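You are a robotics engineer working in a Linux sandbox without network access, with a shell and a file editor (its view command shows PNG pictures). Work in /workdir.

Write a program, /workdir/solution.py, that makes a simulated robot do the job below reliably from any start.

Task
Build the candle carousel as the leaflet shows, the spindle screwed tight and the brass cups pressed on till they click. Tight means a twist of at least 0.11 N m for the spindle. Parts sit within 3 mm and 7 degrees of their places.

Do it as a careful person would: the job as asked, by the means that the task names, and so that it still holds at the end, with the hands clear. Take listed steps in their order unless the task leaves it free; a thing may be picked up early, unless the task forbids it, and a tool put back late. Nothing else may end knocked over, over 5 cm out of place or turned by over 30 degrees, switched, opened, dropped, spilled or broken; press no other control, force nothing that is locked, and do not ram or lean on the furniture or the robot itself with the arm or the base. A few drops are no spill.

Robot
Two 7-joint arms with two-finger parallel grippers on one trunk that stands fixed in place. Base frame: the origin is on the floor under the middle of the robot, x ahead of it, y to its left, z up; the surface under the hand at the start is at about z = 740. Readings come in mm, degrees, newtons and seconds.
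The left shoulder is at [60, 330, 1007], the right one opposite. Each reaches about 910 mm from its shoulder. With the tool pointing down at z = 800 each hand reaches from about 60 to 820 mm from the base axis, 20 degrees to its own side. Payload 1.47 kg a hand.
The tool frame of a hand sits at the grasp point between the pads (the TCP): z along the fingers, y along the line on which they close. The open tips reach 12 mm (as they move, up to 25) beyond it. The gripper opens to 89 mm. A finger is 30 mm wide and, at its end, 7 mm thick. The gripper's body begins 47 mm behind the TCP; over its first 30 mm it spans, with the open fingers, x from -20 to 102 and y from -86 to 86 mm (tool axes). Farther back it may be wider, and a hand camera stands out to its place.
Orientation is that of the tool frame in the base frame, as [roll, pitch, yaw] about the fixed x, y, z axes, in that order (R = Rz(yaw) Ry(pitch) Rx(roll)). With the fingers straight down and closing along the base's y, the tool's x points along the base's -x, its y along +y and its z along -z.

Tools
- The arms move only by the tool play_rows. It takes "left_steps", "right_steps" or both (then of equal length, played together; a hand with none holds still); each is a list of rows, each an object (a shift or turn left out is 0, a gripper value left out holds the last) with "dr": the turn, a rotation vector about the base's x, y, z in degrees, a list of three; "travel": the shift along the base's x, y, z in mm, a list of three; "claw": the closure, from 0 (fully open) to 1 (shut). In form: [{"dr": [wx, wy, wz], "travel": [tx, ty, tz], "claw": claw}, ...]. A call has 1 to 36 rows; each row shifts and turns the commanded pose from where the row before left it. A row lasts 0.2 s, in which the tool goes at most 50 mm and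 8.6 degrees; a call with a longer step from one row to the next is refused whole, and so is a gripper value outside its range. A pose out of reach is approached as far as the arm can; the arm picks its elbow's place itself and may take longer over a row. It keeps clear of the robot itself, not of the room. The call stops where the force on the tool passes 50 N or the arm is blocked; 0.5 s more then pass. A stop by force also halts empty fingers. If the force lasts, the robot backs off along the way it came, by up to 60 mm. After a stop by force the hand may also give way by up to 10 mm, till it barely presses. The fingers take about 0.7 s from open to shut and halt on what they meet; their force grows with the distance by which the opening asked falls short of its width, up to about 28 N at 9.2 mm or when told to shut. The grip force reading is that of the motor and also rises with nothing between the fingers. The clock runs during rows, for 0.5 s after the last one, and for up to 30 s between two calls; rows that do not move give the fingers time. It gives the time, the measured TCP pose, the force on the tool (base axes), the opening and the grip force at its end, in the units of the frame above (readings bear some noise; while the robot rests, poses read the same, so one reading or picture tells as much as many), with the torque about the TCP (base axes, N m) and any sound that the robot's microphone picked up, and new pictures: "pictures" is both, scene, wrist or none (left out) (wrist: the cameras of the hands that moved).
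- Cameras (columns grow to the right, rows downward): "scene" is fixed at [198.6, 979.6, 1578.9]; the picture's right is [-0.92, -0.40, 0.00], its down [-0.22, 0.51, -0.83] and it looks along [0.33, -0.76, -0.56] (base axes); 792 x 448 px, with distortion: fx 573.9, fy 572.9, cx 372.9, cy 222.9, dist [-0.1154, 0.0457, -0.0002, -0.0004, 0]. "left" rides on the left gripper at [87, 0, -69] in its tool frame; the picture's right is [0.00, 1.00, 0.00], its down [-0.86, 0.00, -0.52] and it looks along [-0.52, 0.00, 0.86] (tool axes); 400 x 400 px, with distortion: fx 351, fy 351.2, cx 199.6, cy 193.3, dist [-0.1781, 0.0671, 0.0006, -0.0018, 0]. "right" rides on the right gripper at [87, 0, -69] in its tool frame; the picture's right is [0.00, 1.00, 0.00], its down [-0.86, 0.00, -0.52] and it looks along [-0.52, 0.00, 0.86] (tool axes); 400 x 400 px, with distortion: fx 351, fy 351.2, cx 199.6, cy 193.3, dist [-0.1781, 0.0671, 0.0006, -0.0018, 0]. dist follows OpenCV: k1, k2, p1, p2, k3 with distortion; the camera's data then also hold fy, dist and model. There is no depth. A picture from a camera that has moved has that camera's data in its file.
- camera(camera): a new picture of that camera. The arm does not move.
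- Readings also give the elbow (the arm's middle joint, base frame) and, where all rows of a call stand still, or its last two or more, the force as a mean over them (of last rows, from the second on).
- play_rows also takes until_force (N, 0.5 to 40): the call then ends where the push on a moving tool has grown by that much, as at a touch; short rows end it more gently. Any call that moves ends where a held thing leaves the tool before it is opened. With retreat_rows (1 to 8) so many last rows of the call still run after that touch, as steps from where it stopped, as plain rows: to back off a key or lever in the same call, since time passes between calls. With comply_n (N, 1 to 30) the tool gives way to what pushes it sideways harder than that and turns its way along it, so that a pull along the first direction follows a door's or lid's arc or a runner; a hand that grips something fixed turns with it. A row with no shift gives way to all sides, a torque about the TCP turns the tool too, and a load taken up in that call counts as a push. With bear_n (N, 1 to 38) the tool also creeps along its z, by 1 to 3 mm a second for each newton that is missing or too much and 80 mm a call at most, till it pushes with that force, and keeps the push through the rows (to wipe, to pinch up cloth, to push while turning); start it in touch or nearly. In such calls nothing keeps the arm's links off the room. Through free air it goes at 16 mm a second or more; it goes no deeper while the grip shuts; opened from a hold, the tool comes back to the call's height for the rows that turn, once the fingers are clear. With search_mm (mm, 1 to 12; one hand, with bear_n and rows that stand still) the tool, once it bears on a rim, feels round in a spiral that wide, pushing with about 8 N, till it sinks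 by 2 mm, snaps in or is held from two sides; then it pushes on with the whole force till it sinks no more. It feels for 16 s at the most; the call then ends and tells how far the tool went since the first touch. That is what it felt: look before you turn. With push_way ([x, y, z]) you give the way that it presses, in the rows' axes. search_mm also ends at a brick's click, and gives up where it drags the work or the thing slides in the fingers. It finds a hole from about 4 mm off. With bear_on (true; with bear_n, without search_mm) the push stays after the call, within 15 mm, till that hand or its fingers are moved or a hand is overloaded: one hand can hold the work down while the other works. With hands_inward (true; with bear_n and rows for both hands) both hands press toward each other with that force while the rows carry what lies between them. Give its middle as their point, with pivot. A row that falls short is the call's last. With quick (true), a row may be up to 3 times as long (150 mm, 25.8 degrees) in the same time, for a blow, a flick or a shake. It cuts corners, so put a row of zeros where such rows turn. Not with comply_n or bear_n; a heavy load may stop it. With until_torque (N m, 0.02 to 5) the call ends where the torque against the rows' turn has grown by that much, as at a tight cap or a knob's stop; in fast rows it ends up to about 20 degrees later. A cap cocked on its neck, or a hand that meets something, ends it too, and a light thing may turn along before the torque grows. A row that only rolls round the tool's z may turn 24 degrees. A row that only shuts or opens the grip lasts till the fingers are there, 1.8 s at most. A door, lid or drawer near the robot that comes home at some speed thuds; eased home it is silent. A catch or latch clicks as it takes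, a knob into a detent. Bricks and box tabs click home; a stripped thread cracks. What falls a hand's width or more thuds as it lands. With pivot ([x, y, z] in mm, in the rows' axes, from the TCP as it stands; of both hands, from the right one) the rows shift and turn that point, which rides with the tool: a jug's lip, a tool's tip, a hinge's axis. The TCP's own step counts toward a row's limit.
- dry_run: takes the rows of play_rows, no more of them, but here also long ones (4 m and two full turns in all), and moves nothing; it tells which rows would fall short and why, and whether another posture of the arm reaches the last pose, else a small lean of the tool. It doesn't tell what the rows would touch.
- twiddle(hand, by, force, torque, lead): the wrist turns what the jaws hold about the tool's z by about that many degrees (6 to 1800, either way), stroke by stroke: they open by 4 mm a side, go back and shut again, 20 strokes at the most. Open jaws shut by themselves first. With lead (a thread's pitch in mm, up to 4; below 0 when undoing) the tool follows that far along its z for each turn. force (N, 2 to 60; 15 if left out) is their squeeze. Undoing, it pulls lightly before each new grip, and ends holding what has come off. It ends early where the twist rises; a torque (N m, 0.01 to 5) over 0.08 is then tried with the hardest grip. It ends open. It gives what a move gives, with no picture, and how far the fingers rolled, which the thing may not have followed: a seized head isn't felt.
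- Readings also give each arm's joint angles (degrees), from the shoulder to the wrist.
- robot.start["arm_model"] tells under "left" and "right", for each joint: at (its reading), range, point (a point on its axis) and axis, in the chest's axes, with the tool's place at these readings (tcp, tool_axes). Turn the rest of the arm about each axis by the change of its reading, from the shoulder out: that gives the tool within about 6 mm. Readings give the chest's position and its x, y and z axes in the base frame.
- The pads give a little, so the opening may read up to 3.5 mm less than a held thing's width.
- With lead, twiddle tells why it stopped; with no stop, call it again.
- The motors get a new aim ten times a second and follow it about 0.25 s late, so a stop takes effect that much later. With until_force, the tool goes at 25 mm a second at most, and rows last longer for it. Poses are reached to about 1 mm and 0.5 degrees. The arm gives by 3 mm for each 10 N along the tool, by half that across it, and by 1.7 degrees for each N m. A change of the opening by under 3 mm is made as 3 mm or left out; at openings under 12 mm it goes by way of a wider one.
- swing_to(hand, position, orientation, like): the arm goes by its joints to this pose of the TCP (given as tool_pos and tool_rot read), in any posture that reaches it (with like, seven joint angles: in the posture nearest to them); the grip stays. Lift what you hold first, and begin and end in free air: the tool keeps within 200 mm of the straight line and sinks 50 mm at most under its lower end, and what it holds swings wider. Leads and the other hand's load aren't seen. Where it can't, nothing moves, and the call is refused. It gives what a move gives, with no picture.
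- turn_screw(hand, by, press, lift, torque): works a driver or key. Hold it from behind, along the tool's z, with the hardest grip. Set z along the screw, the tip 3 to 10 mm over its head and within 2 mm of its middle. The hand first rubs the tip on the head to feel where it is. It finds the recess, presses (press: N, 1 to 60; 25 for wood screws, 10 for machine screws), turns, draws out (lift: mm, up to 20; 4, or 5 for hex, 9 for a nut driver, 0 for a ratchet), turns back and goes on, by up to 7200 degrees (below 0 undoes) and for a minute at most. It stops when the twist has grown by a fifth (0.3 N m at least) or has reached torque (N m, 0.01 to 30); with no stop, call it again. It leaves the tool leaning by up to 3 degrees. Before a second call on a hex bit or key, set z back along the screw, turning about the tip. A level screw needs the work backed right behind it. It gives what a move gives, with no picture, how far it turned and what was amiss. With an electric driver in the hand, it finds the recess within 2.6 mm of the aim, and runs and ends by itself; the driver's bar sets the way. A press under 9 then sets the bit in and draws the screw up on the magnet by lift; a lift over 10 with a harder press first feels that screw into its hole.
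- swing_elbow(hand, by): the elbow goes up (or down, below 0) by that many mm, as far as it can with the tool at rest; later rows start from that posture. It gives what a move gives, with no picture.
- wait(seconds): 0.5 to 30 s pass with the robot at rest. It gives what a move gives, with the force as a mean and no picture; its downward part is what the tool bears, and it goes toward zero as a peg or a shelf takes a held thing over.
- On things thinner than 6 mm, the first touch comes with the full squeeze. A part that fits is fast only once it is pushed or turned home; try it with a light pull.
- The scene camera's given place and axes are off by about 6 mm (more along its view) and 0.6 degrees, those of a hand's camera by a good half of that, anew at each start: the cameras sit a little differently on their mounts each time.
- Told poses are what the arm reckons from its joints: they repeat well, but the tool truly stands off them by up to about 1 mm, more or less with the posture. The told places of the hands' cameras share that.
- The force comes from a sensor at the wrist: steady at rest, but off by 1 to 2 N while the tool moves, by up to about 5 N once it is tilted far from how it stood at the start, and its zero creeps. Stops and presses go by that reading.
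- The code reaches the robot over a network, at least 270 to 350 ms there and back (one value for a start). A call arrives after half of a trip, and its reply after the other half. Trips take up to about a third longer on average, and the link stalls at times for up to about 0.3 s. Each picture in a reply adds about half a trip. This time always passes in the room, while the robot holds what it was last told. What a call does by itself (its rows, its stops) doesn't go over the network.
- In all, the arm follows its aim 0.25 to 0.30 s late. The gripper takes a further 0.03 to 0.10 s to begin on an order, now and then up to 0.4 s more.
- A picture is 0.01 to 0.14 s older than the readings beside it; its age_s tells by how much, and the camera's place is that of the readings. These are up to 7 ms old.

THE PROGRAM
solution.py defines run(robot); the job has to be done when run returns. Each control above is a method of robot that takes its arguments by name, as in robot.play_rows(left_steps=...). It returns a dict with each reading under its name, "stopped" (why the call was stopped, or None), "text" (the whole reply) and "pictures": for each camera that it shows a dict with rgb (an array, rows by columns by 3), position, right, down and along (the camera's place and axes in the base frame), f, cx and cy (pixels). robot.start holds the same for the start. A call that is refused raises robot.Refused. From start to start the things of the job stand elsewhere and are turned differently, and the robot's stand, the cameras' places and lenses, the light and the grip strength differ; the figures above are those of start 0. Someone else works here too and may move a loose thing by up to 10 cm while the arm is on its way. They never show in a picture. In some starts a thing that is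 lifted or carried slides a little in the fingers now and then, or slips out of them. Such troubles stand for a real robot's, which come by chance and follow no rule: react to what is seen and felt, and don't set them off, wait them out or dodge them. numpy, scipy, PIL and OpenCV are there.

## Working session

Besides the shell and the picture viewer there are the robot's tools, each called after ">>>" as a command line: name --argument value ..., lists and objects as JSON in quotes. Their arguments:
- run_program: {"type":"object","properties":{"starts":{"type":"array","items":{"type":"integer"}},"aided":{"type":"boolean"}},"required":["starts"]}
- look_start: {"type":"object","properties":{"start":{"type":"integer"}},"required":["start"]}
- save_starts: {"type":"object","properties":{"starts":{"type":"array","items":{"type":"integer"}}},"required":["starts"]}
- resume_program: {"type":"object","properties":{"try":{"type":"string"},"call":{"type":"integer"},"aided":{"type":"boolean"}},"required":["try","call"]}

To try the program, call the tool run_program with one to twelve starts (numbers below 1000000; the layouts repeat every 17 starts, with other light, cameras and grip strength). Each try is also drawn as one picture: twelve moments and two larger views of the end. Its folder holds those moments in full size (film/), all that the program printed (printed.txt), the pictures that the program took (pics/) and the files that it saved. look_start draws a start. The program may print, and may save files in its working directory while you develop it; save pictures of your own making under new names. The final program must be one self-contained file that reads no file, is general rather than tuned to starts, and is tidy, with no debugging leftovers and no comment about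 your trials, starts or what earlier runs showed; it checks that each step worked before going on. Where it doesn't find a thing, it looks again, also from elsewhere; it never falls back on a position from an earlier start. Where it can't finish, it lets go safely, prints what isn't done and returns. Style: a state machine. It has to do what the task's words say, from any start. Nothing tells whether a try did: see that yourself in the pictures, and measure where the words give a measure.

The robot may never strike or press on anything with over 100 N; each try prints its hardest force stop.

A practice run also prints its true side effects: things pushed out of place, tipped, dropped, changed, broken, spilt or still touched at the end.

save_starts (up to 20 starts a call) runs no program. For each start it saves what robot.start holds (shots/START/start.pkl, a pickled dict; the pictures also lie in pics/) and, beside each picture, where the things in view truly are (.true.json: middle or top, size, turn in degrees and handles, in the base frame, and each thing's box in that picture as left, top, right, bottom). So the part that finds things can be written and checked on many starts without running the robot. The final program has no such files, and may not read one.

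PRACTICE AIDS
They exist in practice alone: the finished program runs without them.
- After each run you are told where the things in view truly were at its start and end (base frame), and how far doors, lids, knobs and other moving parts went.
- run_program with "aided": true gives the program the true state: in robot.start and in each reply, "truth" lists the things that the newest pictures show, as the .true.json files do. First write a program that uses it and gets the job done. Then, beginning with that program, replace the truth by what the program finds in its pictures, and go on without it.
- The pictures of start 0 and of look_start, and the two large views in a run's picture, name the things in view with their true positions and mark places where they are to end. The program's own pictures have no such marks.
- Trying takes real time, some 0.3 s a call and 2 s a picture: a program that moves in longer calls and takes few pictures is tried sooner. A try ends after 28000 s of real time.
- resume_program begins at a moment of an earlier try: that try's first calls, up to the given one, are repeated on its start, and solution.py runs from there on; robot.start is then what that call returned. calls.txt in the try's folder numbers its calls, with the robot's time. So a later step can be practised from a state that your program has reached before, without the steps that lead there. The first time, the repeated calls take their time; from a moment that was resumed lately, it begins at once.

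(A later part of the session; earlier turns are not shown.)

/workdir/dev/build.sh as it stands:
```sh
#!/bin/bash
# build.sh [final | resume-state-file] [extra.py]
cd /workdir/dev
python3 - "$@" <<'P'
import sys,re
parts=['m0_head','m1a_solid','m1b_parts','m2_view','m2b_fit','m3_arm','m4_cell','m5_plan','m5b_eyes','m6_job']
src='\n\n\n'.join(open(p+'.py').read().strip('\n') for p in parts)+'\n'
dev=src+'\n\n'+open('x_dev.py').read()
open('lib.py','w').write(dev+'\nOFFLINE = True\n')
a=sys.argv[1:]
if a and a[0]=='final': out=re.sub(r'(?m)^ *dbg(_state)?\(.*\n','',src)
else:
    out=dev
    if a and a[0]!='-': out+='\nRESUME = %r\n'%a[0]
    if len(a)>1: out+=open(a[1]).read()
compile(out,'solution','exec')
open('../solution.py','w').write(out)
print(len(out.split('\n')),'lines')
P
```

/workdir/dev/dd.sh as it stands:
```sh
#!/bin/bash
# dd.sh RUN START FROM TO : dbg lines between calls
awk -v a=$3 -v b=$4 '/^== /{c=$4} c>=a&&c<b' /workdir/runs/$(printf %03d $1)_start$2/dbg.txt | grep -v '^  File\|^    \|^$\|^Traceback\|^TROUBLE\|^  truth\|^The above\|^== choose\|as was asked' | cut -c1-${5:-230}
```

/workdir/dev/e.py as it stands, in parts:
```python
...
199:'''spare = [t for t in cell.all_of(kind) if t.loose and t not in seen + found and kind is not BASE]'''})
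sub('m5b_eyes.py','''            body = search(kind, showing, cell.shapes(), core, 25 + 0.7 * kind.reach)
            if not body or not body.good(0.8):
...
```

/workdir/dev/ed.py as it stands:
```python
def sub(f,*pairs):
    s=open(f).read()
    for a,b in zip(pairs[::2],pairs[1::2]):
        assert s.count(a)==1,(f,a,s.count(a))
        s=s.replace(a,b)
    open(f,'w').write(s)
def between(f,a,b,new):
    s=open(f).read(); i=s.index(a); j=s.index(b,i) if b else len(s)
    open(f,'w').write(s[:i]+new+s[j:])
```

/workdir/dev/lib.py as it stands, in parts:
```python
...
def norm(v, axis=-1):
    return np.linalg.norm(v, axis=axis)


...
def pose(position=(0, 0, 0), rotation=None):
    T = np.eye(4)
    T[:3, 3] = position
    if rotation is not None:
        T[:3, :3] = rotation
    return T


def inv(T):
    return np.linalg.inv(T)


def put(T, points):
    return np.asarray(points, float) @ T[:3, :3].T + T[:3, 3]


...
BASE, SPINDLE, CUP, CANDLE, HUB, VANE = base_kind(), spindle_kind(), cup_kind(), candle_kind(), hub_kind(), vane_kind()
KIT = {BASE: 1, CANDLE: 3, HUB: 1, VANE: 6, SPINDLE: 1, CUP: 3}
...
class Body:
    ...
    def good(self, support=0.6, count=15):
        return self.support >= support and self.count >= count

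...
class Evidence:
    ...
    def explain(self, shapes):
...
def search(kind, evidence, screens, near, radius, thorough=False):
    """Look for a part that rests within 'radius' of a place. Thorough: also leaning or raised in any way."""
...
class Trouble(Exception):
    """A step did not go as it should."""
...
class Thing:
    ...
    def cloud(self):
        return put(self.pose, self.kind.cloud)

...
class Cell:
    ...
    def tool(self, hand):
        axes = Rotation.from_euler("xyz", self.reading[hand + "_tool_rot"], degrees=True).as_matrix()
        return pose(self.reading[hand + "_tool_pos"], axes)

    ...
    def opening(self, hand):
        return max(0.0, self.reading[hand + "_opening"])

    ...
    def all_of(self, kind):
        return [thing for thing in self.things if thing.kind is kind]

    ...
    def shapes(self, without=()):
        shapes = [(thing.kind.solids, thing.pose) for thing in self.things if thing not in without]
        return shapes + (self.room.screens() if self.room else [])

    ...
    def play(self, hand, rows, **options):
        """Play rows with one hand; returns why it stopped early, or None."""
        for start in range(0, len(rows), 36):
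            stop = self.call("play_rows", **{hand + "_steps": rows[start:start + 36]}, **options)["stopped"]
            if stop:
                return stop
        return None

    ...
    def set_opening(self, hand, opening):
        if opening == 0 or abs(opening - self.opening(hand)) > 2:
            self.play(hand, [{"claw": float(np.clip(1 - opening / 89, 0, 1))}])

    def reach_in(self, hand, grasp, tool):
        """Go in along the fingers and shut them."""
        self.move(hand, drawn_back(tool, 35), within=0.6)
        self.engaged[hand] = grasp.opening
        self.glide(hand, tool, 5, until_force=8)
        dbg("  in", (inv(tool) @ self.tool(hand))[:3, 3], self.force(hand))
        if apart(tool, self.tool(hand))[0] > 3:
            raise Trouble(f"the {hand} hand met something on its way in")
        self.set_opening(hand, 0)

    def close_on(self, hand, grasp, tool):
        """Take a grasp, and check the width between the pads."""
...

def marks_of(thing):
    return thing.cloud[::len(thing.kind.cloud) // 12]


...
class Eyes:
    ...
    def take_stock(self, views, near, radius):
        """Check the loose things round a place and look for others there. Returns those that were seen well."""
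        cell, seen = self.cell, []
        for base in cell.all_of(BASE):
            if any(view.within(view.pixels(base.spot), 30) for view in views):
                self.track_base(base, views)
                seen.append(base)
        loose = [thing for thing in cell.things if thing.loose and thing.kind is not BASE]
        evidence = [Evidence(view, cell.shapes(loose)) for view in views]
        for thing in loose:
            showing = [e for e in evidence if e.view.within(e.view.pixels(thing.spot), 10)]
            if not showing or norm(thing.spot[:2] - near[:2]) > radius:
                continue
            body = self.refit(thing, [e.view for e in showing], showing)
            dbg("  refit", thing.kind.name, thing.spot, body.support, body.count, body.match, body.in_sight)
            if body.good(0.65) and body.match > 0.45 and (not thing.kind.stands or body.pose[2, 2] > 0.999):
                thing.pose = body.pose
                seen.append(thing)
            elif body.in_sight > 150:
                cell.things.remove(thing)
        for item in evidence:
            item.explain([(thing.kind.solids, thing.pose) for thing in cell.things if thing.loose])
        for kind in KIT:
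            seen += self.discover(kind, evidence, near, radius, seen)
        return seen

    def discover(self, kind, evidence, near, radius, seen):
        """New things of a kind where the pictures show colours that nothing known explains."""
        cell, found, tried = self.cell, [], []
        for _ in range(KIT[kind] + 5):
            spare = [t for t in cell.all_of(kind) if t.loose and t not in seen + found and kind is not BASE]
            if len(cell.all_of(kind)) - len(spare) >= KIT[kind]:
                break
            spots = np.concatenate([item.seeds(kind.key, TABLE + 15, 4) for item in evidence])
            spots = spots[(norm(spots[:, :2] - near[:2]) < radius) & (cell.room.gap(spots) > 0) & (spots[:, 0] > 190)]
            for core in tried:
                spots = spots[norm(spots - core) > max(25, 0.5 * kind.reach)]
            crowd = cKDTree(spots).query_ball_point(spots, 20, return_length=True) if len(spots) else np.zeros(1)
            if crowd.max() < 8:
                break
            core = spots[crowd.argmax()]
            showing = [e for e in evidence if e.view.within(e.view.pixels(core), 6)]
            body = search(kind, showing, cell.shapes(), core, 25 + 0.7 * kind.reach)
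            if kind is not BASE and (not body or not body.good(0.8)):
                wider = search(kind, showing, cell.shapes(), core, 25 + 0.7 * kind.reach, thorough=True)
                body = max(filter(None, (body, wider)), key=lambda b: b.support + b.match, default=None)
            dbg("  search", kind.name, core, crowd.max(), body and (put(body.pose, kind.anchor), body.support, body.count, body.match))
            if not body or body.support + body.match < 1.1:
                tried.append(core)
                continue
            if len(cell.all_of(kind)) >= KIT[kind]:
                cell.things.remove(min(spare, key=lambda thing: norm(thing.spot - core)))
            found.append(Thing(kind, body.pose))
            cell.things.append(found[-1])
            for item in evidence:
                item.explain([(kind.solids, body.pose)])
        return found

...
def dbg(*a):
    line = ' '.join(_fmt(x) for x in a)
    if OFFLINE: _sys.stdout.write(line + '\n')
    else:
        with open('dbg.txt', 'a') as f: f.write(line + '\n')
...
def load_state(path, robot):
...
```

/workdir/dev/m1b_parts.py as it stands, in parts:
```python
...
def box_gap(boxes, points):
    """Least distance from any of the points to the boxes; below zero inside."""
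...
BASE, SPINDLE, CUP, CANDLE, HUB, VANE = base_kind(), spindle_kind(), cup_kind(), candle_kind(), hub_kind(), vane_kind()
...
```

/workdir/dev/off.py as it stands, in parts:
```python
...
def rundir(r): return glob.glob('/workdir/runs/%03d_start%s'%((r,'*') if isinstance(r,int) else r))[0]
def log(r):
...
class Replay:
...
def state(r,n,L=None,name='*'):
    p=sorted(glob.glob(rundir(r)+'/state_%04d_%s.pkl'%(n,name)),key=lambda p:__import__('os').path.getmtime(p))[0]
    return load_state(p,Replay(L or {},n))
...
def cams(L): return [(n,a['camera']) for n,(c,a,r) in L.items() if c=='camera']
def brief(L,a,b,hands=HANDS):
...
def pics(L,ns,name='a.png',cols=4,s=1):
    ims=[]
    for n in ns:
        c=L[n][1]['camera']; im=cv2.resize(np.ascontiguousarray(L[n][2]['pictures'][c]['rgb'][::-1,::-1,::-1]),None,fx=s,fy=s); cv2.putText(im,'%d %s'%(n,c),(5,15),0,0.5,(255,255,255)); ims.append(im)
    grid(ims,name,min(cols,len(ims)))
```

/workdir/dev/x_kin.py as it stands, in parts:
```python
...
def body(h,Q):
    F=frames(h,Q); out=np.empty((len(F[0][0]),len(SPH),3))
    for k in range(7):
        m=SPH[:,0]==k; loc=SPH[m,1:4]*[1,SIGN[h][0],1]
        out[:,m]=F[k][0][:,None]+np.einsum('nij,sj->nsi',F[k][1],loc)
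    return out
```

```bash
cd /workdir/dev; ./dd.sh 27 119 233 275 200 | grep -vE "seated|host|held|aim|moved" | head -24; ./dd.sh 27 122 288 330 200 | grep -vE "seated|host|held|aim|moved" | head -24; python3 - <<'E'
from off import *
L=log((27,119)); brief(L,236,241)
ns=[n for n,c in cams(L) if 228<=n<=262]; print(ns); pics(L,ns[:8],'a.png',4)
L=log((27,122)); brief(L,292,297)
E
```

```text
== pick call 233 t 640 real 795 cpu 116 cup
pick left 7 12.8 [3.66 39.6 -0.50 103.6 -43.2 10.5 -124.0] [0.49 0.10 -0.87]
  before 0.84 126 0.64 (0.49 4.09)
  in [0.87 -1.26 -9.45] [-1.00 -0.40 0.90]
<run_path>.Trouble: the left hand met something on its way in
== recover call 240 t 659 real 834 cpu 124 cup
== inspect call 241 t 661 real 835 cpu 124 cup
== locate call 247 t 671 real 844 cpu 126 cup
  refit hub [475.0 -269.2 775.5] 0.98 212 0.80 10981.4
  refit vane [572.2 -152.3 754.0] 0.89 226 0.82 3603.1
  refit cup [500.0 -164.6 750.0] 0.83 72 0.75 2351.0
== pick call 252 t 680 real 852 cpu 127 cup
pick right 5 12.7 [17.8 28.4 -1.86 110.0 12.5 59.7 22.0] [-0.33 0.08 -0.94]
  before 0.82 119 0.61 (1.57 3.91)
  in [-0.20 0.44 0.36] [0.60 -0.80 -1.00]
  shut 22.4 23 28.2 [0.30 -0.80 -0.80]
  slide [0.00 0.00 0.00]
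== bring call 261 t 706 real 890 cpu 139 cup
bring 10.5 [61.8 23.8 -0.49 121.4 -25.4 18.7 -132.0] [0.27 0.20 -0.94]
   swing dq 6.14 [48.3 11.0 8.60 121.5 -12.4 36.9 -98.6] [54.2 10.9 2.46 121.5 -10.3 36.6 -100.1]
== pick call 288 t 712 real 941 cpu 124 cup
pick left 7 13.7 [-3.74 40.0 0.50 101.5 -47.8 15.1 -114.0] [0.45 0.21 -0.87]
  before 0.89 136 0.68 (1.05 5.72)
  in [-1.04 0.88 -16.6] [0.30 0.30 1.50]
<run_path>.Trouble: the left hand met something on its way in
== recover call 295 t 729 real 960 cpu 129 cup
== inspect call 297 t 732 real 963 cpu 129 cup
   swing dq 15.1 [42.7 0.80 9.90 109.0 0.20 82.5 -47.9] [57.8 0.66 -5.24 109.1 0.46 82.4 -47.7]
== locate call 306 t 750 real 981 cpu 132 cup
   swing dq 14.4 [32.9 -3.30 -4.10 112.9 6.30 79.0 43.6] [18.5 -3.08 10.1 112.6 6.79 79.3 43.1]
  refit vane [694.4 270.0 753.1] 0.96 133 0.88 2994.1
  refit cup [730.9 363.1 749.6] 0.90 75 0.77 2308.2
  search candle [589.4 318.0 755.0] 9 None
  search hub [723.2 347.2 755.0] 37 None
  search hub [728.3 378.1 755.0] 31 None
  search hub [590.0 321.0 755.0] 9 None
== pick call 316 t 771 real 1000 cpu 136 cup
pick left 2 22.1 [0.18 47.0 -1.62 82.4 -7.78 43.3 46.0] [0.13 0.12 -0.98]
  before 0.95 137 0.75 (1.00 0.26)
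  in [0.45 0.36 0.19] [0.20 -0.10 0.40]
  shut 22.4 23 27.6 [0.10 -0.40 -0.20]
  slide [0.00 0.00 0.00]
== bring call 326 t 792 real 1034 cpu 141 cup
bring 20.7 [43.4 2.32 -6.93 147.9 19.4 25.2 -72.0] [-0.00 -0.17 -0.99]
236 play_ l 1x{'travel': [0.7, 0.2, -14.8], 'dr': [-0.0, -0.0, 0.1]} | t654 [698, 267, 828] F [1.0, 0.1, -0.5] o 34.4 [2, 30, 3, 111, -42, 14, -125] 
237 camera left
238 play_ l 1x{'travel': [8.0, 2.0, -18.2], 'dr': [0.1, -0.0, -0.1]} | t656 [705, 269, 809] F [1.1, -0.2, -0.4] o 34.4 [2, 33, 2, 109, -44, 12, -124] 
239 play_ l 1x{'travel': [0.8, 0.2, 0.1], 'dr': [0.1, -0.0, -0.1]} | t657 [706, 270, 809] F [1.0, 0.2, -0.4] o 34.4 [2, 33, 2, 108, -44, 12, -124] 
240 play_ l 7x{'travel': [2.4, 0.4, -4.4], 'dr': [0.0, -0.0, -0.0]} | t659 [718, 271, 787] F [-1.0, -0.4, 0.9] o 34.4 [2, 38, 2, 105, -44, 12, -124] stopped in row 7 (left hand): the force on the too
241 play_ l 5x{'travel': [-5.3, -1.1, 9.6], 'dr': [0.0, 0.0, 0.0]} | t661 [691, 266, 835] F [0.9, 0.1, -0.5] o 34.4 [1, 28, 4, 112, -43, 14, -125] 
[231, 233, 237, 245, 247, 250, 252, 256]
292 play_ l 1x{'travel': [0.2, 0.2, -15.0], 'dr': [-0.2, 0.0, -0.1]} | t726 [702, 350, 827] F [-0.2, 0.3, 0.5] o 35.2 [-6, 30, 4, 109, -47, 18, -115] 
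293 camera left
294 play_ l 1x{'travel': [9.2, 3.2, -18.0], 'dr': [0.2, 0.2, -0.1]} | t727 [712, 352, 809] F [0.0, -0.5, -0.1] o 35.2 [-5, 34, 3, 106, -48, 17, -114] 
295 play_ l 7x{'travel': [2.2, 1.1, -4.3], 'dr': [-0.0, -0.0, 0.1]} | t729 [720, 358, 794] F [0.3, 0.3, 1.5] o 35.2 [-6, 37, 4, 103, -47, 17, -115] stopped in row 6 (left hand): the force on the too
296 play_ l 5x{'travel': [-4.9, -2.3, 9.6], 'dr': [0.0, 0.0, 0.0]} | t731 [694, 345, 841] F [0.0, 0.0, 0.1] o 35.2 [-7, 28, 6, 110, -46, 20, -116] 
297 play_ l 1x{'travel': [1.6, 1.3, 1.1], 'dr': [-0.1, 0.3, 0.0]} | t732 [697, 346, 842] F [0.0, -0.2, 0.2] o 35.2 [-7, 28, 6, 110, -45, 20, -117] 
```

View /workdir/view/a.png

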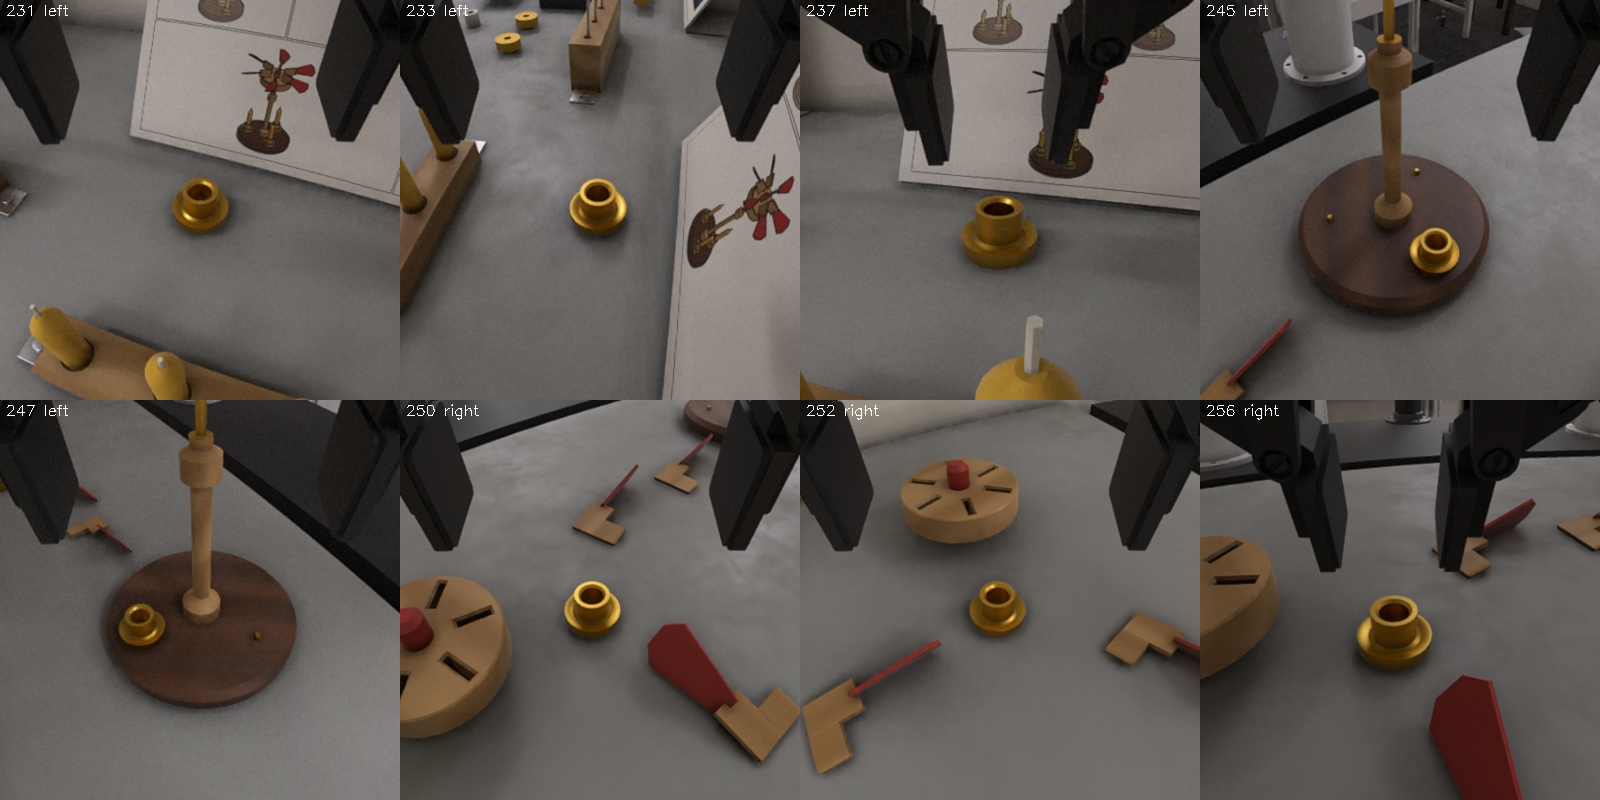

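```bash
cd /workdir/dev; grep -n "def hand_solids" -B3 -A42 m1b_parts.py; grep -n "^CANDLE" -A8 m1b_parts.py;  python3 - <<'E'
from off import *
for r,s,n in (((27,119),233,240),((27,122),288,295)):
    L=log(r); job=state(r,s,L,'pick')[0]; cell=job.cell
    cell.reading.update(L[n][2]); T=cell.tool('left')
    print(L[n][2]['stopped'], L[n][2]['left_ft_torque'], L[n][2]['left_contact_force'])
    for t in cell.things:
        if t.kind is CANDLE:
            top=t.cloud[t.cloud[:,2].argmax()]
            print(np.round(top,1), np.round(put(inv(T),top),1), round(box_gap(CUP.grasps[7].boxes,put(inv(T),t.cloud)),1))
E
```

```text
68-    return deepest if deepest < 0 else math.sqrt((np.maximum(beyond, 0) ** 2).sum(2).min())
69-
70-
71:def hand_solids(opening):
72-    """The hand as cameras see it; its pads are exact enough to tell a camera's place on its mount."""
73-    tip, y = tip_reach(opening), opening / 2
74-    solids = []
75-    for s in (-1, 1):
76-        edge = [(15.4, tip - 45), (15.4, tip - 1.2), (14.2, tip)]
77-        solids += [Solid([(a * x, s * (y + t), z) for a in (-1, 1) for t in (0.4, 7.35) for x, z in edge], BLACK),
78-                   box((-10, 10), (s * (y + 5), s * (y + 15)), (tip - 45, tip - 3), crisp=False),
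79-                   box((-17, 17), (s * (y + 1), s * (y + 24)), (-50, tip - 34), crisp=False),
80-                   box((-9, 9), (s * (y + 10), s * (57 + 0.7 * y)), (-55 - 0.8 * y, tip - 52), crisp=False)]
81-    return solids + [box((-32, 32), (-55, 55), (-250, -46), crisp=False)]
82-
83-
84-LENS = pose((87, 0, -69), Rotation.from_matrix([[0, -0.855, -0.519], [1, 0, 0], [0, -0.519, 0.855]]).as_matrix())
85-LENS_BOX = [box((72, 112), (-15, 15), (-100, -64), crisp=False)]
86-
87-
88-class Grasp:
89-    """A pose of the tool in a part's frame. A fitting grasp is one with which the part can be mounted."""
90-
91-    def __init__(self, tool, width, cost, fitting, play=12):
92-        self.tool, self.in_hand, self.width, self.cost, self.fitting = tool, inv(tool), width, cost, fitting
93-        self.opening = width + play
94-        self.boxes = hand_boxes(width, self.opening)
95-
96-
97-def pinches(spot, closing, down, width, depth, leans, cost=0.0, fitting=True, lean_cost=0.0):
98-    """Grasps that come along 'down', leant about the closing line, and reach 'depth' past the spot."""
99-    across = np.cross(closing, down)
100-    for lean, flip in itertools.product(leans, (1, -1)):
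101-        axes = turn(closing * lean) @ np.array([across, closing, down]).T
102-        side = -1 if lean > 0 else 1
103-        corner = spot + down * depth + across * side * (15 - abs(lean) / 3) * (width > 0)
104-        tcp = corner - axes @ [15 * side, 0, tip_reach(width)]
105-        yield Grasp(pose(tcp, axes * [flip, flip, 1]), width, cost + lean_cost * abs(lean), fitting)
106-
107-
108-def askew(grasp, spot, rotation, cost):
109-    """The same grasp with the tool turned off square: the closing pads bring a light part into line."""
110-    play = 12 + 0.55 * norm(turn_of(rotation))
111-    other = Grasp(turned(grasp.tool, rotation, spot), grasp.width, grasp.cost + cost, False, play)
112-    other.in_hand = grasp.in_hand
113-    return other
stopped in row 7 (left hand): the force on the tool changed by as much as was asked; the commanded pose now lies on the row's line, as far along as the tool got [-0.04, 0.24, 0.0] [-1.0, -0.4, 0.9]
[610.6 195.9 807.5] [ 94.4 -51.7 -77.1] 27.1
[609.8 297.1 804.8] [ 78.6  47.7 -65.4] 19.6
stopped in row 6 (left hand): the force on the tool changed by as much as was asked; the commanded pose now lies on the row's line, as far along as the tool got [-0.13, 0.17, 0.0] [0.3, 0.3, 1.5]
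[613.  196.7 809.1] [137.4 -99.6 -94.2] 77.9
[609.3 247.1 807.3] [122.3 -52.4 -83.8] 30.4
```

```bash
cd /workdir/dev; grep -nE "^== (locate|survey|calib)|refit candle|search candle" /workdir/runs/027_start119/dbg.txt | head -40 | cut -c1-140; echo; grep -nE "^== (locate|survey|calib)|refit candle|search candle" /workdir/runs/027_start122/dbg.txt | head -40 | cut -c1-140; sed -n '150,185p;219,305p' m2b_fit.py
```

```text
3:== survey call 0 t 0 real 24 cpu 10 None
4:  refit candle [613.3 193.4 779.7] 0.84 32 0.64 1174.2
5:  refit candle [613.4 243.4 779.7] 0.62 26 0.77 1289.6
6:  refit candle [613.6 293.4 779.6] 0.87 20 0.62 770.6
8:  search candle [723.0 272.7 755.0] 232 None
9:  search candle [658.1 266.4 755.0] 187 None
10:  search candle [491.5 -160.6 755.0] 179 ([492.1 -167.8 761.8] 0.60 18 0.67)
27:== calibrate call 23 t 51 real 179 cpu 48 None
30:  refit candle [611.6 196.6 775.0] 0.88 36 0.75 1187.0
31:  refit candle [612.4 296.9 775.1] 0.91 20 0.70 767.9
32:  refit candle [492.1 -167.8 761.8] 1.00 3 0.95 760.3
44:  search candle [494.1 -165.2 755.0] 229 None
45:  search candle [643.6 241.5 755.0] 9 ([609.0 246.4 776.0] 0.81 22 0.58)
49:== locate call 51 t 139 real 299 cpu 63 base
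68:== locate call 76 t 216 real 418 cpu 84 spindle
69:  refit candle [609.6 196.1 776.3] 0.86 44 0.80 890.9
70:  refit candle [610.9 295.3 775.5] 0.82 41 0.82 859.5
74:  refit candle [609.0 246.4 776.0] 0.86 44 0.86 891.8
133:== locate call 177 t 545 real 689 cpu 100 cup
134:  refit candle [609.0 195.0 779.5] 0.76 38 0.85 775.5
135:  refit candle [609.0 295.4 778.6] 0.87 58 0.84 964.3
138:  refit candle [609.0 245.1 779.5] 0.87 46 0.89 958.3
171:== locate call 225 t 623 real 776 cpu 114 cup
172:  refit candle [609.2 295.5 779.6] 0.70 30 0.91 482.9
174:  refit candle [609.3 245.4 779.0] 0.62 18 0.70 245.8
195:== locate call 247 t 671 real 844 cpu 126 cup
228:== locate call 300 t 756 real 974 cpu 143 cup
229:  refit candle [608.9 294.8 775.3] 0.73 24 0.93 383.7
262:== locate call 347 t 837 real 1092 cpu 157 candle
263:  refit candle [608.8 194.2 778.0] 0.83 44 0.81 930.1
264:  refit candle [609.1 294.2 776.0] 0.75 38 0.75 851.9
295:== locate call 399 t 921 real 1199 cpu 170 candle
296:  refit candle [609.5 296.4 778.9] 0.91 49 0.81 960.1
297:  search candle [635.5 201.4 755.0] 27 ([608.8 245.1 779.2] 0.83 45 0.79)
326:== locate call 445 t 1002 real 1293 cpu 184 candle
327:  refit candle [608.8 245.1 779.2] 0.91 48 0.82 969.2
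354:== locate call 490 t 1077 real 1388 cpu 197 hub
380:== locate call 526 t 1140 real 1457 cpu 205 vane
420:== locate call 593 t 1267 real 1616 cpu 231 vane
468:== locate call 654 t 1396 real 1795 cpu 251 vane

3:== survey call 0 t 0 real 34 cpu 11 None
4:  refit candle [612.9 193.9 780.2] 0.91 50 0.74 1678.2
5:  refit candle [612.7 243.9 780.6] 0.90 38 0.75 1328.0
6:  refit candle [612.5 293.9 780.9] 0.88 21 0.72 770.8
19:== calibrate call 24 t 51 real 142 cpu 29 None
22:  refit candle [611.7 194.5 775.1] 0.93 55 0.77 1772.2
23:  refit candle [611.9 245.0 775.1] 0.91 39 0.77 1402.0
24:  refit candle [611.4 294.5 775.1] 0.96 23 0.77 782.4
38:== locate call 52 t 122 real 214 cpu 40 base
39:  refit candle [611.0 195.9 778.0] 1.00 17 0.79 546.7
62:== locate call 79 t 196 real 347 cpu 59 spindle
123:== locate call 177 t 520 real 661 cpu 84 cup
124:  refit candle [609.4 197.0 779.9] 0.80 44 0.78 786.4
125:  refit candle [611.5 246.2 777.3] 0.79 58 0.91 854.2
126:  refit candle [612.2 295.4 775.5] 0.61 20 0.79 374.2
158:== locate call 225 t 602 real 788 cpu 105 cup
160:  search candle [632.8 297.5 755.0] 14 ([610.2 295.4 778.8] 0.69 45 0.80)
194:== locate call 279 t 692 real 922 cpu 121 cup
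197:  refit candle [610.2 295.4 778.8] 0.47 8 0.96 264.4
218:== locate call 306 t 750 real 981 cpu 132 cup
222:  search candle [589.4 318.0 755.0] 9 None
256:== locate call 364 t 841 real 1119 cpu 146 candle
257:  refit candle [610.5 195.8 779.6] 0.88 46 0.79 953.9
258:  refit candle [610.7 245.0 777.8] 0.89 48 0.82 993.3
260:  search candle [637.9 335.8 755.0] 30 ([610.9 296.7 779.2] 0.92 44 0.70)
285:== locate call 405 t 911 real 1221 cpu 160 candle
286:  refit candle [610.3 245.9 779.1] 0.92 49 0.85 964.0
288:  refit candle [610.9 296.7 779.2] 0.93 50 0.80 930.2
320:== locate call 458 t 1002 real 1335 cpu 176 candle
322:  refit candle [610.8 295.7 779.3] 0.91 49 0.76 934.0
353:== locate call 505 t 1079 real 1441 cpu 193 hub
380:== locate call 548 t 1151 real 1518 cpu 204 vane
416:== locate call 606 t 1274 real 1666 cpu 229 vane
449:== locate call 673 t 1390 real 1791 cpu 243 vane
495:== locate call 737 t 1513 real 1954 cpu 260 vane
546:== locate call 808 t 1668 real 2173 cpu 285 vane
580:== locate call 868 t 1775 real 2302 cpu 304 vane
    for start in range(0, len(positions), 4000):
        part = slice(start, start + 4000)
        for item in evidence:
            total[:, part] += item.weigh(surface, rotations[part], positions[part])
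    return total


def polish(kind, evidence, T):
    """Random search round a pose for the best match of areas."""
    rng = np.random.default_rng(1)
    rotation, anchor = T[:3, :3], put(T, kind.anchor)
    for scale in (1.0, 0.7, 0.5, 0.35, 0.2):
        noise = rng.normal(0, scale, (160, 6)) * np.repeat([4.0, min(12, 500 / kind.reach)], 3)
        noise[0] = 0
        rotations, anchors = turn(noise[:, 3:]) @ rotation, anchor + noise[:, :3]
        positions = anchors - rotations @ kind.anchor
        score = weigh(evidence, kind.skin, rotations, positions)[0]
        floating = (rotations[:, 2] @ kind.hull.T).min(1) + positions[:, 2] - TABLE
        score -= abs(score.max()) * np.where(floating < 0, -0.03, 0.004) * floating
        best = np.argsort(-score)[:5]
        rotation, anchor = turn(noise[best, 3:].mean(0)) @ rotation, anchors[best].mean(0)
    return pose(anchor - rotation @ kind.anchor, rotation)


def settle(kind, body, views, screens, datum=None):
    """Fit once more as standing square on the table, if the part nearly does."""
    if kind.stands and angle(body.pose[:3, 2], EZ) < 250 / kind.reach + 4 and abs(body.pose[2, 3] - TABLE) < 7:
        level = turned(body.pose, align(body.pose[:3, 2], EZ), put(body.pose, kind.anchor))
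        level[2, 3] = TABLE
        square = Body(kind.solids, level, LEVEL)
        fit([square], views, screens, (6, 4, 2), datum)
        if square.support > body.support - 0.15:
            return square
    return body


        if body.good(0.45) and body.match > 0.35 and merit > top:
            best, top = body, merit
        if best is body and body.good(0.85, 40) and body.match > 0.75:
            break
    return best


def any_attitude(kind):
    if kind.round:
        return np.array([align(EZ, d) for d in directions(200)])
    return np.array([align(EX, d) @ turn(EX * a) for d in directions(100) for a in range(0, 360, 22)])


def search(kind, evidence, screens, near, radius, thorough=False):
    """Look for a part that rests within 'radius' of a place. Thorough: also leaning or raised in any way."""
    spacing = max(5.0, 0.12 * min(kind.reach, 60))
    found = []
    for item in evidence:
        spots = item.seeds(kind.key, TABLE + 15, spacing)
        spots = spots[norm(spots[:, :2] - near[:2]) < radius + 30]
        if not len(spots):
            continue
        sets = [(spots, kind.rests, (0, 5) if kind.name in ("candle", "vane") else (0,))]
        if thorough:
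            crowd = np.array([len(n) for n in cKDTree(spots).query_ball_point(spots, 0.45 * kind.reach)], float)
            cores = []
            while crowd.max() > 1 and len(cores) < 3:
                close = norm(spots - spots[crowd.argmax()]) < 0.45 * kind.reach
                cores.append(spots[close].mean(0))
                crowd[norm(spots - cores[-1]) < 0.7 * kind.reach] = 0
            sets.append((np.reshape(cores, (-1, 3)), any_attitude(kind), (0, 10, 22)))
        for seeds, rotations, lifts in sets:
            seeds = seeds[np.random.default_rng(2).permutation(len(seeds))[:16000 // len(rotations)]]
            heights = TABLE - (rotations[:, 2] @ (kind.hull - kind.anchor).T).min(1)
            for lift in lifts:
                rays = seeds - item.view.eye
                anchors = item.view.eye + rays[:, None] * ((heights + lift - item.view.eye[2]) / rays[:, 2:])[..., None]
                poses = np.tile(rotations, (len(seeds), 1, 1)), (anchors - rotations @ kind.anchor).reshape(-1, 3)
                beyond = norm(anchors[..., :2] - near[:2]).ravel() > radius
                score = weigh([item], kind.skin[::2], *poses)[0] - 1e6 * beyond
                keep = np.argsort(-score)[:400]
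                found.append([p[keep[score[keep] > 0]] for p in poses])
    if not found:
        return None
    rotations, positions = (np.concatenate(p) for p in zip(*found))
    return best_of(kind, evidence, screens, rotations, positions, 8 if thorough else 4)


def search_aloft(kind, evidence, screens, near):
    """Look for a part that lies in any way on other things above a place, where the pictures agree on its colour."""
    grid = near + np.mgrid[-140:141:5, -140:141:5, -15:270:5].reshape(3, -1).T
    votes = np.zeros(len(grid))
    for item in evidence:
        pixels = item.view.pixels(grid)
        votes += item.view.within(pixels) * (item.view.sample(item.votes, pixels)[:, kind.key] > 0.45)
    rotations = any_attitude(kind)
    spots = np.random.default_rng(2).permutation(grid[votes >= max(2, votes.max())])[:80000 // len(rotations)]
    positions = (spots[:, None] - rotations @ kind.anchor).reshape(-1, 3)
    return best_of(kind, evidence, screens, np.tile(rotations, (len(spots), 1, 1)), positions, 8)


def colour_cue(material):
    return lambda view, pixels: view.sample(np.ascontiguousarray(view.maps[..., material]), pixels)


def slot_cue(view, pixels):
    light = view.sample(np.ascontiguousarray(view.image[..., 0]), pixels)
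    return ramp(light / np.percentile(light, 70), 0.75, 0.5)


def spun_to_marks(views, screens, T, marks, span, cue):
    """The pose, turned about its z axis by up to 'span' degrees, at which its marks show best; or None."""
    turns = np.arange(-span - 6, span + 6.1, 0.5)
    spots = put(T, np.einsum("nij,kj->nki", rot_z(turns), marks))
    total, count = np.zeros((2, len(turns)))
    for view in views:
        shown = view.shows(spots + view.drift, screens)
        if shown.any():
            cues = np.zeros(shown.shape)
            cues[shown] = cue(view, view.pixels(spots[shown] + view.drift))
            total, count = total + cues.sum(1), count + shown.sum(1)
    mean = total / (count + 3)
    top = (mean - 0.0008 * abs(turns) - (abs(turns) > span)).argmax()
    if mean[top] < np.percentile(mean, 20) + 0.2:
        return None
    peak = np.maximum(mean - 0.6 * mean[top], 0) * (abs(turns - turns[top]) < 25)
    return T @ pose(rotation=rot_z(turns @ peak / peak.sum()))
```

```bash
cd /workdir/dev; grep -n "^KIT" -A2 m1b_parts.py; grep -n "def good" -A4 m2b_fit.py; grep -n "def rate" -A10 m2b_fit.py; cat > u2.py <<'E'
import re,glob,numpy as np
num=r'(-?[\d.]+)'
R=re.compile(r'  refit (\w+) \[%s %s %s\] %s %s %s %s'%((num,)*7))
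S=re.compile(r'  search (\w+) \[%s %s %s\] \d+ \(\[%s %s %s\] %s %s %s\)'%((num,)*9))
drops=[];finds=[]
for d in sorted(glob.glob('/workdir/runs/02[157]_start*')):
    ev=[];st=None
    for l in open(d+'/dbg.txt'):
        if l.startswith('=='): st=l.split()[1]+l.split()[3]
        m=R.match(l)
        if m: v=list(map(float,m.groups()[1:])); ev.append(('r',m[1],np.array(v[:3]),v[3:],st))
        m=S.match(l)
        if m: v=list(map(float,m.groups()[1:])); ev.append(('s',m[1],np.array(v[3:6]),v[6:],st))
    for i,(t,k,p,v,st) in enumerate(ev):
        later=[e for e in ev[i+1:] if e[1]==k and np.linalg.norm((e[2]-p)[:2])<7 and e[3][0]>0.75 and e[3][1]>25 and e[3][2]>0.5 and e[4]!=st and not e[4].startswith('calib')]
        if t=='r' and not(v[0]>0.65 and v[1]>=15 and v[2]>0.45) and v[3]>150: drops.append((k,bool(later),v,d[-12:],st))
        if t=='s' and v[0]+v[2]>=1.1: finds.append((k,bool(later),v,d[-12:],st))
print(len(drops),'drops')
for x in sorted(drops,key=lambda x:-x[2][2]):
    if x[2][2]>0.2: print(x)
print('low-match drops: confirmed later',sum(x[1] for x in drops if x[2][2]<=0.2),'of',sum(x[2][2]<=0.2 for x in drops))
print('finds')
for lo,hi in ((1.1,1.2),(1.2,1.3),(1.3,1.4),(1.4,1.5),(1.5,1.6),(1.6,3)):
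    f=[x for x in finds if lo<=x[2][0]+x[2][2]<hi]; print(lo,len(f),sum(x[1] for x in f))
for x in finds:
    if not x[1] and x[2][0]+x[2][2]<1.5: print(x)
E
python3 u2.py
```

```text
246:KIT = {BASE: 1, CANDLE: 3, HUB: 1, VANE: 6, SPINDLE: 1, CUP: 3}
247-
248-
21:    def good(self, support=0.6, count=15):
22-        return self.support >= support and self.count >= count
23-
24-    def rate(self, kind, evidence):
25-        """Note how well the colours bear the pose out; returns the area that they confirm."""
24:    def rate(self, kind, evidence):
25-        """Note how well the colours bear the pose out; returns the area that they confirm."""
26-        confirmed, self.in_sight = weigh(evidence, kind.skin, self.pose[None, :3, :3], self.pose[None, :3, 3])[:, 0]
27-        self.match = confirmed / max(self.in_sight, 1)
28-        return confirmed
29-
30-
31-def fit(bodies, views, screens=(), reaches=(10, 6, 3, 2), datum=None, mounts=None):
32-    """Move the bodies till their outlines lie on the pictures' edges.
33-
34-    Each picture but the datum may shift a little, since an arm stands off its told pose. With mounts
62 drops
('candle', True, [0.61, 11.0, 0.97, 313.3], '025_start108', 'locate244')
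('candle', True, [0.47, 8.0, 0.96, 264.4], '027_start122', 'locate279')
('candle', True, [0.87, 13.0, 0.95, 315.6], '025_start106', 'locate350')
('candle', False, [1.0, 3.0, 0.95, 760.3], '027_start119', 'calibrate23')
('candle', True, [0.64, 9.0, 0.93, 257.0], '025_start105', 'locate288')
('candle', True, [0.91, 10.0, 0.93, 242.1], '025_start106', 'locate372')
('candle', True, [1.0, 8.0, 0.9, 194.0], '025_start108', 'locate197')
('candle', True, [0.56, 22.0, 0.9, 397.9], '027_start113', 'locate252')
('candle', True, [0.58, 25.0, 0.87, 487.1], '027_start123', 'locate189')
('candle', True, [0.69, 11.0, 0.85, 235.1], '/021_start22', 'locate248')
('candle', True, [0.55, 23.0, 0.85, 461.8], '025_start102', 'locate228')
('candle', True, [0.56, 22.0, 0.83, 469.6], '/021_start21', 'locate170')
('candle', True, [0.62, 25.0, 0.83, 505.0], '025_start110', 'locate247')
('candle', False, [0.65, 37.0, 0.82, 782.0], '025_start106', 'locate188')
('candle', False, [0.57, 29.0, 0.8, 890.7], '025_start106', 'locate419')
('candle', True, [0.61, 20.0, 0.79, 374.2], '027_start122', 'locate177')
('candle', True, [0.6, 32.0, 0.77, 1667.3], '/021_start22', 'survey0')
('candle', True, [0.62, 26.0, 0.77, 1289.6], '027_start119', 'survey0')
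('candle', True, [0.54, 20.0, 0.76, 357.0], '/021_start24', 'locate293')
('candle', True, [0.62, 20.0, 0.76, 408.7], '025_start107', 'locate226')
('candle', True, [0.43, 16.0, 0.76, 365.5], '027_start114', 'locate227')
('candle', True, [0.59, 23.0, 0.75, 391.2], '/021_start28', 'locate217')
('candle', True, [0.62, 18.0, 0.7, 245.8], '027_start119', 'locate225')
('candle', False, [0.5, 4.0, 0.64, 847.5], '025_start104', 'calibrate21')
('candle', True, [0.61, 22.0, 0.63, 1000.7], '/021_start24', 'survey0')
('candle', True, [0.44, 29.0, 0.59, 883.5], '025_start105', 'locate187')
('candle', True, [0.58, 14.0, 0.59, 324.1], '027_start116', 'locate207')
('candle', True, [0.62, 20.0, 0.54, 937.6], '025_start101', 'survey0')
('candle', False, [0.62, 44.0, 0.53, 1182.1], '025_start108', 'locate344')
('candle', True, [0.61, 20.0, 0.46, 965.6], '025_start104', 'survey0')
('cup', True, [0.97, 56.0, 0.45, 2541.9], '027_start112', 'calibrate21')
('cup', True, [0.93, 56.0, 0.44, 4552.5], '025_start102', 'calibrate24')
('cup', True, [0.97, 57.0, 0.44, 2528.8], '027_start114', 'calibrate21')
('candle', True, [0.48, 16.0, 0.4, 517.2], '027_start116', 'locate90')
('vane', False, [0.51, 49.0, 0.34, 2919.5], '027_start123', 'locate935')
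('candle', False, [0.3, 31.0, 0.22, 1543.3], '025_start107', 'locate363')
low-match drops: confirmed later 1 of 26
finds
1.1 3 2
1.2 7 5
1.3 28 28
1.4 73 67
1.5 96 89
1.6 293 254
('base', False, [0.81, 283.0, 0.68], '/021_start21', 'survey0')
('cup', False, [0.94, 44.0, 0.48], '/021_start21', 'survey0')
('candle', False, [0.45, 15.0, 0.71], '025_start104', 'survey0')
('candle', False, [0.47, 16.0, 0.8], '025_start104', 'calibrate21')
('cup', False, [0.99, 66.0, 0.42], '025_start106', 'survey0')
('cup', False, [0.96, 22.0, 0.53], '025_start106', 'survey0')
('candle', False, [0.65, 31.0, 0.84], '025_start108', 'locate244')
('cup', False, [0.69, 75.0, 0.72], '025_start109', 'locate246')
('candle', False, [0.6, 18.0, 0.67], '027_start119', 'survey0')
```

```bash
cd /workdir/dev; mkdir -p bak9; cp m*.py lib.py bak9/; cp ../solution.py bak9/sol_027.py; python3 - <<'E'
from ed import *
sub('m5b_eyes.py','''        cell, seen = self.cell, []
        for base in cell.all_of(BASE):''','''        cell, seen, unsure = self.cell, [], []
        for base in cell.all_of(BASE):''',
'''            if body.good(0.65) and body.match > 0.45 and (not thing.kind.stands or body.pose[2, 2] > 0.999):
                thing.pose = body.pose
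                seen.append(thing)
            elif body.in_sight > 150:
                cell.things.remove(thing)
        for item in evidence:
            item.explain([(thing.kind.solids, thing.pose) for thing in cell.things if thing.loose])
''','''            if known_at(thing.kind, body.pose, seen):
                cell.things.remove(thing)
            elif body.good(0.65) and body.match > 0.45 and (not thing.kind.stands or body.pose[2, 2] > 0.999):
                thing.pose = body.pose
                seen.append(thing)
            elif body.in_sight > 150 and body.match > 0.38 and known_at(thing.kind, body.pose, [thing]):
                unsure.append(thing)
            elif body.in_sight > 150:
                cell.things.remove(thing)
        for item in evidence:
            item.explain([(t.kind.solids, t.pose) for t in cell.things if t.loose and t not in unsure])
''',
'''        """Check the loose things round a place and look for others there. Returns those that were seen well."""''',
'''        """Check the loose things round a place and look for others there. Returns those that were seen well.

        A thing whose outline fits poorly is searched for anew, but stays on record while its colour is still there.
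        """''',
'''        """New things of a kind where the pictures show colours that nothing known explains."""''',
'''        """New things of a kind where the pictures show colours that nothing known explains.

        Once all of the kind are on record, a clear find takes the place of one that the pictures didn't bear out.
        """''',
'''            body = search(kind, showing, cell.shapes(), core, 25 + 0.7 * kind.reach)
''','''            body = search(kind, showing, cell.shapes(spare), core, 25 + 0.7 * kind.reach)
''',
'''search(kind, showing, cell.shapes(), core, 25 + 0.7 * kind.reach, thorough=True)''','''search(kind, showing, cell.shapes(spare), core, 25 + 0.7 * kind.reach, thorough=True)''',
'''            if not body or body.support + body.match < 1.1:
                tried.append(core)
                continue
            if len(cell.all_of(kind)) >= KIT[kind]:
                cell.things.remove(min(spare, key=lambda thing: norm(thing.spot - core)))
''','''            same, full = body and known_at(kind, body.pose, cell.things), len(cell.all_of(kind)) >= KIT[kind]
            wanted = 1.4 if full and not same else 1.1
            if not body or body.support + body.match < wanted or same and same not in spare:
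                tried.append(core)
                continue
            if same or full:
                cell.things.remove(same or min(spare, key=lambda thing: norm(thing.spot - core)))
''',
'''        if not body or body.support + body.match < 1.1:
            return None
''','''        if not body or body.support + body.match < 1.1 or known_at(kind, body.pose, cell.things):
            return None
''',
'''def marks_of(thing):''','''def known_at(kind, T, things):
    """The one of the things that is a part of this kind at about this pose, or None."""
    return next((t for t in things if t.kind is kind and norm(t.spot - put(T, kind.anchor)) < 8), None)


def marks_of(thing):''')
sub('m4_cell.py','''        if opening == 0 or abs(opening - self.opening(hand)) > 2:
            self.play(hand, [{"claw": float(np.clip(1 - opening / 89, 0, 1))}])
''','''        """Open or shut the fingers; returns why they were stopped early, or None."""
        if opening > 0 and abs(opening - self.opening(hand)) <= 2:
            return None
        return self.play(hand, [{"claw": float(np.clip(1 - opening / 89, 0, 1))}])
''',
'''        self.set_opening(hand, 0)

    def close_on''','''        if self.set_opening(hand, 0):
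            raise Trouble(f"the {hand} hand was stopped as it shut")

    def close_on''')
E
./build.sh - && python3 - <<'E'
from off import *
import glob,re
n=0
for d in sorted(glob.glob('/workdir/runs/027_start*'))[:12]:
    L=log((27,d.split('start')[1]))
    for k,(c,a,r) in L.items():
        rows=a.get('left_steps') or a.get('right_steps')
        if rows and 'claw' in rows[0]:
            n+=1
            if r['stopped']: print(d[-12:],k,rows,r['stopped'][:90])
print(n)
E
cat regress.py | head -40
```

```text
2728 lines
027_start116 665 [{'claw': 1.0}] stopped in row 1 (right hand): the force on the tool passed its limit at 50 N (the reading
1087
from off import *
import sys,io,contextlib
for d in sorted(glob.glob('/workdir/runs/%03d_start*'%int(sys.argv[1]))):
    lines=open(d+'/dbg.txt').read().split('\n'); out=[]
    for i,l in enumerate(lines):
        if l.startswith('== pick') and lines[i+1].startswith('pick '):
            n=int(l.split()[3]); old=float(lines[i+1].split()[3]); job,st=load_state(d+'/state_%04d_pick.pkl'%n,Replay({},0))
            if job.thing.spot[1]>-250: continue
            s=job.planner().pick(job.failed_on(job.thing))
            if not s or abs(s.cost-old)>12: out.append((n,job.thing.kind.name,job.thing.spot[:2].round().tolist(),old,s and round(s.cost)))
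    print(d[-8:],out,flush=True)
```

```bash
cd /workdir/dev; nproc; cat > u3.py <<'E'
from off import *
import sys,io,contextlib,os,re
lib.OFFLINE=True
r=(int(sys.argv[1]),sys.argv[2]); d=rundir(r); L=log(r)
seq=[(l.split()[1],int(l.split()[3])) for l in open(d+'/dbg.txt') if l.startswith('==')]
tot=0
for i,(name,n) in enumerate(seq):
    if name not in('locate','survey','calibrate') or (r[1]=='112' and n>200): continue
    nxt=next(((a,b) for a,b in seq[i+1:] if a not in('choose','recover')),None)
    job,st=load_state(d+'/state_%04d_%s.pkl'%(n,name),Replay(L,n))
    buf=io.StringIO()
    try:
        with contextlib.redirect_stdout(buf): out=st()
    except (Diverged,Trouble) as e: print(r,name,n,'EXC',e); continue
    old=load_state(d+'/state_%04d_%s.pkl'%(nxt[1],nxt[0]),Replay(L,n))[0]; tot+=1
    def only(a,b): return [(t.kind.name,np.round(t.spot).astype(int).tolist()) for t in a.cell.things if t.loose and not any(o.kind is t.kind and norm(o.spot-t.spot)<6 for o in b.cell.things)]
    a,b=only(job,old),only(old,job)
    if a or b or len(job.cell.things)!=len(old.cell.things) or out.__name__!=seq[i+1][0]: print(r,name,n,'new only',a,'old only',b,len(job.cell.things),len(old.cell.things),out.__name__,seq[i+1][0],flush=True)
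print(r,'done',tot)
E
export OMP_NUM_THREADS=1 OPENBLAS_NUM_THREADS=1; (for s in 112 113 114 115 116 117 118 119 120 121 122 123; do echo 27 $s; done; for s in 101 104 105 106 107 108; do echo 25 $s; done) | timeout 570 xargs -P $(nproc) -L1 python3 u3.py > u3.txt 2>&1; sort u3.txt | cut -c1-220
```

```text
2
(27, '112') done 9
(27, '113') done 21
(27, '113') locate 252 new only [('candle', [610, 195, 779])] old only [] 15 14 pick pick
(27, '114') done 21
(27, '115') done 17
(27, '116') done 22
(27, '116') locate 207 new only [('candle', [610, 96, 780])] old only [] 15 14 pick pick
(27, '117') done 17
(27, '118') done 19
(27, '119') survey 0 new only [('candle', [613, 243, 780]), ('cup', [500, -164, 750])] old only [('candle', [492, -168, 762]), ('cup', [501, -165, 743])] 15 15 calibrate calibrate
```

```bash
cd /workdir/dev; export OMP_NUM_THREADS=1 OPENBLAS_NUM_THREADS=1; (for s in 119 122 123; do echo 27 $s; done; for s in 104 105 106 107 108; do echo 25 $s; done) | timeout 570 xargs -P 2 -L1 python3 u3.py > u3.txt 2>&1; sort u3.txt | cut -c1-220
```

```text
(25, '104') done 17
(25, '104') survey 0 new only [('candle', [663, 192, 775]), ('cup', [488, 77, 750])] old only [('candle', [474, 79, 770]), ('cup', [482, 78, 754])] 15 15 calibrate calibrate
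(25, '105') done 17
(25, '105') locate 288 new only [('candle', [610, 296, 776])] old only [] 15 14 pick pick
(25, '106') done 25
(25, '106') locate 325 new only [('candle', [609, 195, 780])] old only [('candle', [609, 195, 769])] 15 15 pick pick
(25, '106') locate 350 new only [('candle', [470, 320, 775])] old only [('candle', [470, 320, 763])] 15 15 pick pick
(25, '106') locate 361 new only [('candle', [469, 320, 775])] old only [('candle', [469, 320, 763])] 15 15 pick pick
(25, '106') locate 372 new only [('candle', [470, 319, 774]), ('candle', [609, 295, 775])] old only [('candle', [470, 319, 763])] 15 14 pick pick
(25, '106') locate 382 new only [('candle', [469, 319, 774])] old only [('candle', [469, 319, 762])] 14 14 pick pick
(25, '106') locate 398 new only [('candle', [504, 321, 774])] old only [('candle', [504, 321, 763])] 15 15 pick pick
(25, '106') locate 408 new only [('candle', [504, 321, 774])] old only [('candle', [504, 320, 763])] 15 15 pick pick
(25, '106') locate 419 new only [('candle', [617, 246, 776]), ('candle', [504, 319, 774])] old only [('candle', [504, 319, 763])] 15 14 pick pick
(25, '107') done 19
(25, '107') locate 226 new only [('candle', [610, 294, 777])] old only [] 15 14 pick pick
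(25, '108') done 21
(25, '108') locate 197 new only [('candle', [610, 146, 776])] old only [] 15 14 pick pick
(25, '108') locate 244 new only [('candle', [610, 94, 775])] old only [('candle', [610, 96, 783])] 15 15 pick pick
(27, '119') done 18
(27, '119') locate 225 new only [('candle', [609, 245, 779])] old only [] 15 14 pick pick
(27, '119') survey 0 new only [('candle', [613, 243, 780]), ('cup', [500, -164, 750])] old only [('candle', [492, -168, 762]), ('cup', [501, -165, 743])] 15 15 calibrate calibrate
(27, '122') done 18
(27, '122') locate 177 new only [('candle', [612, 295, 775])] old only [] 15 14 pick pick
(27, '122') locate 279 new only [('candle', [610, 295, 779])] old only [] 15 14 pick pick
(27, '123') done 30
(27, '123') locate 189 new only [('candle', [610, 194, 780])] old only [] 15 14 pick pick
(27, '123') locate 705 new only [('vane', [679, -264, 756])] old only [('vane', [567, -344, 752])] 15 15 pick pick
(27, '123') locate 766 new only [('vane', [822, -236, 757])] old only [] 15 15 pick pick
(27, '123') locate 780 new only [('vane', [820, -237, 754])] old only [] 15 15 pick pick
(27, '123') locate 856 new only [] old only [] 14 15 pick pick
(27, '123') locate 868 new only [] old only [] 14 15 pick pick
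(27, '123') locate 880 new only [] old only [] 14 15 pick pick
(27, '123') locate 891 new only [] old only [] 14 15 pick pick
(27, '123') locate 901 new only [] old only [] 14 15 pick pick
(27, '123') locate 912 new only [] old only [] 14 15 pick pick
(27, '123') locate 923 new only [] old only [] 14 15 pick pick
```

```bash
cd /workdir/dev; ./build.sh -
```

```text
2728 lines
```

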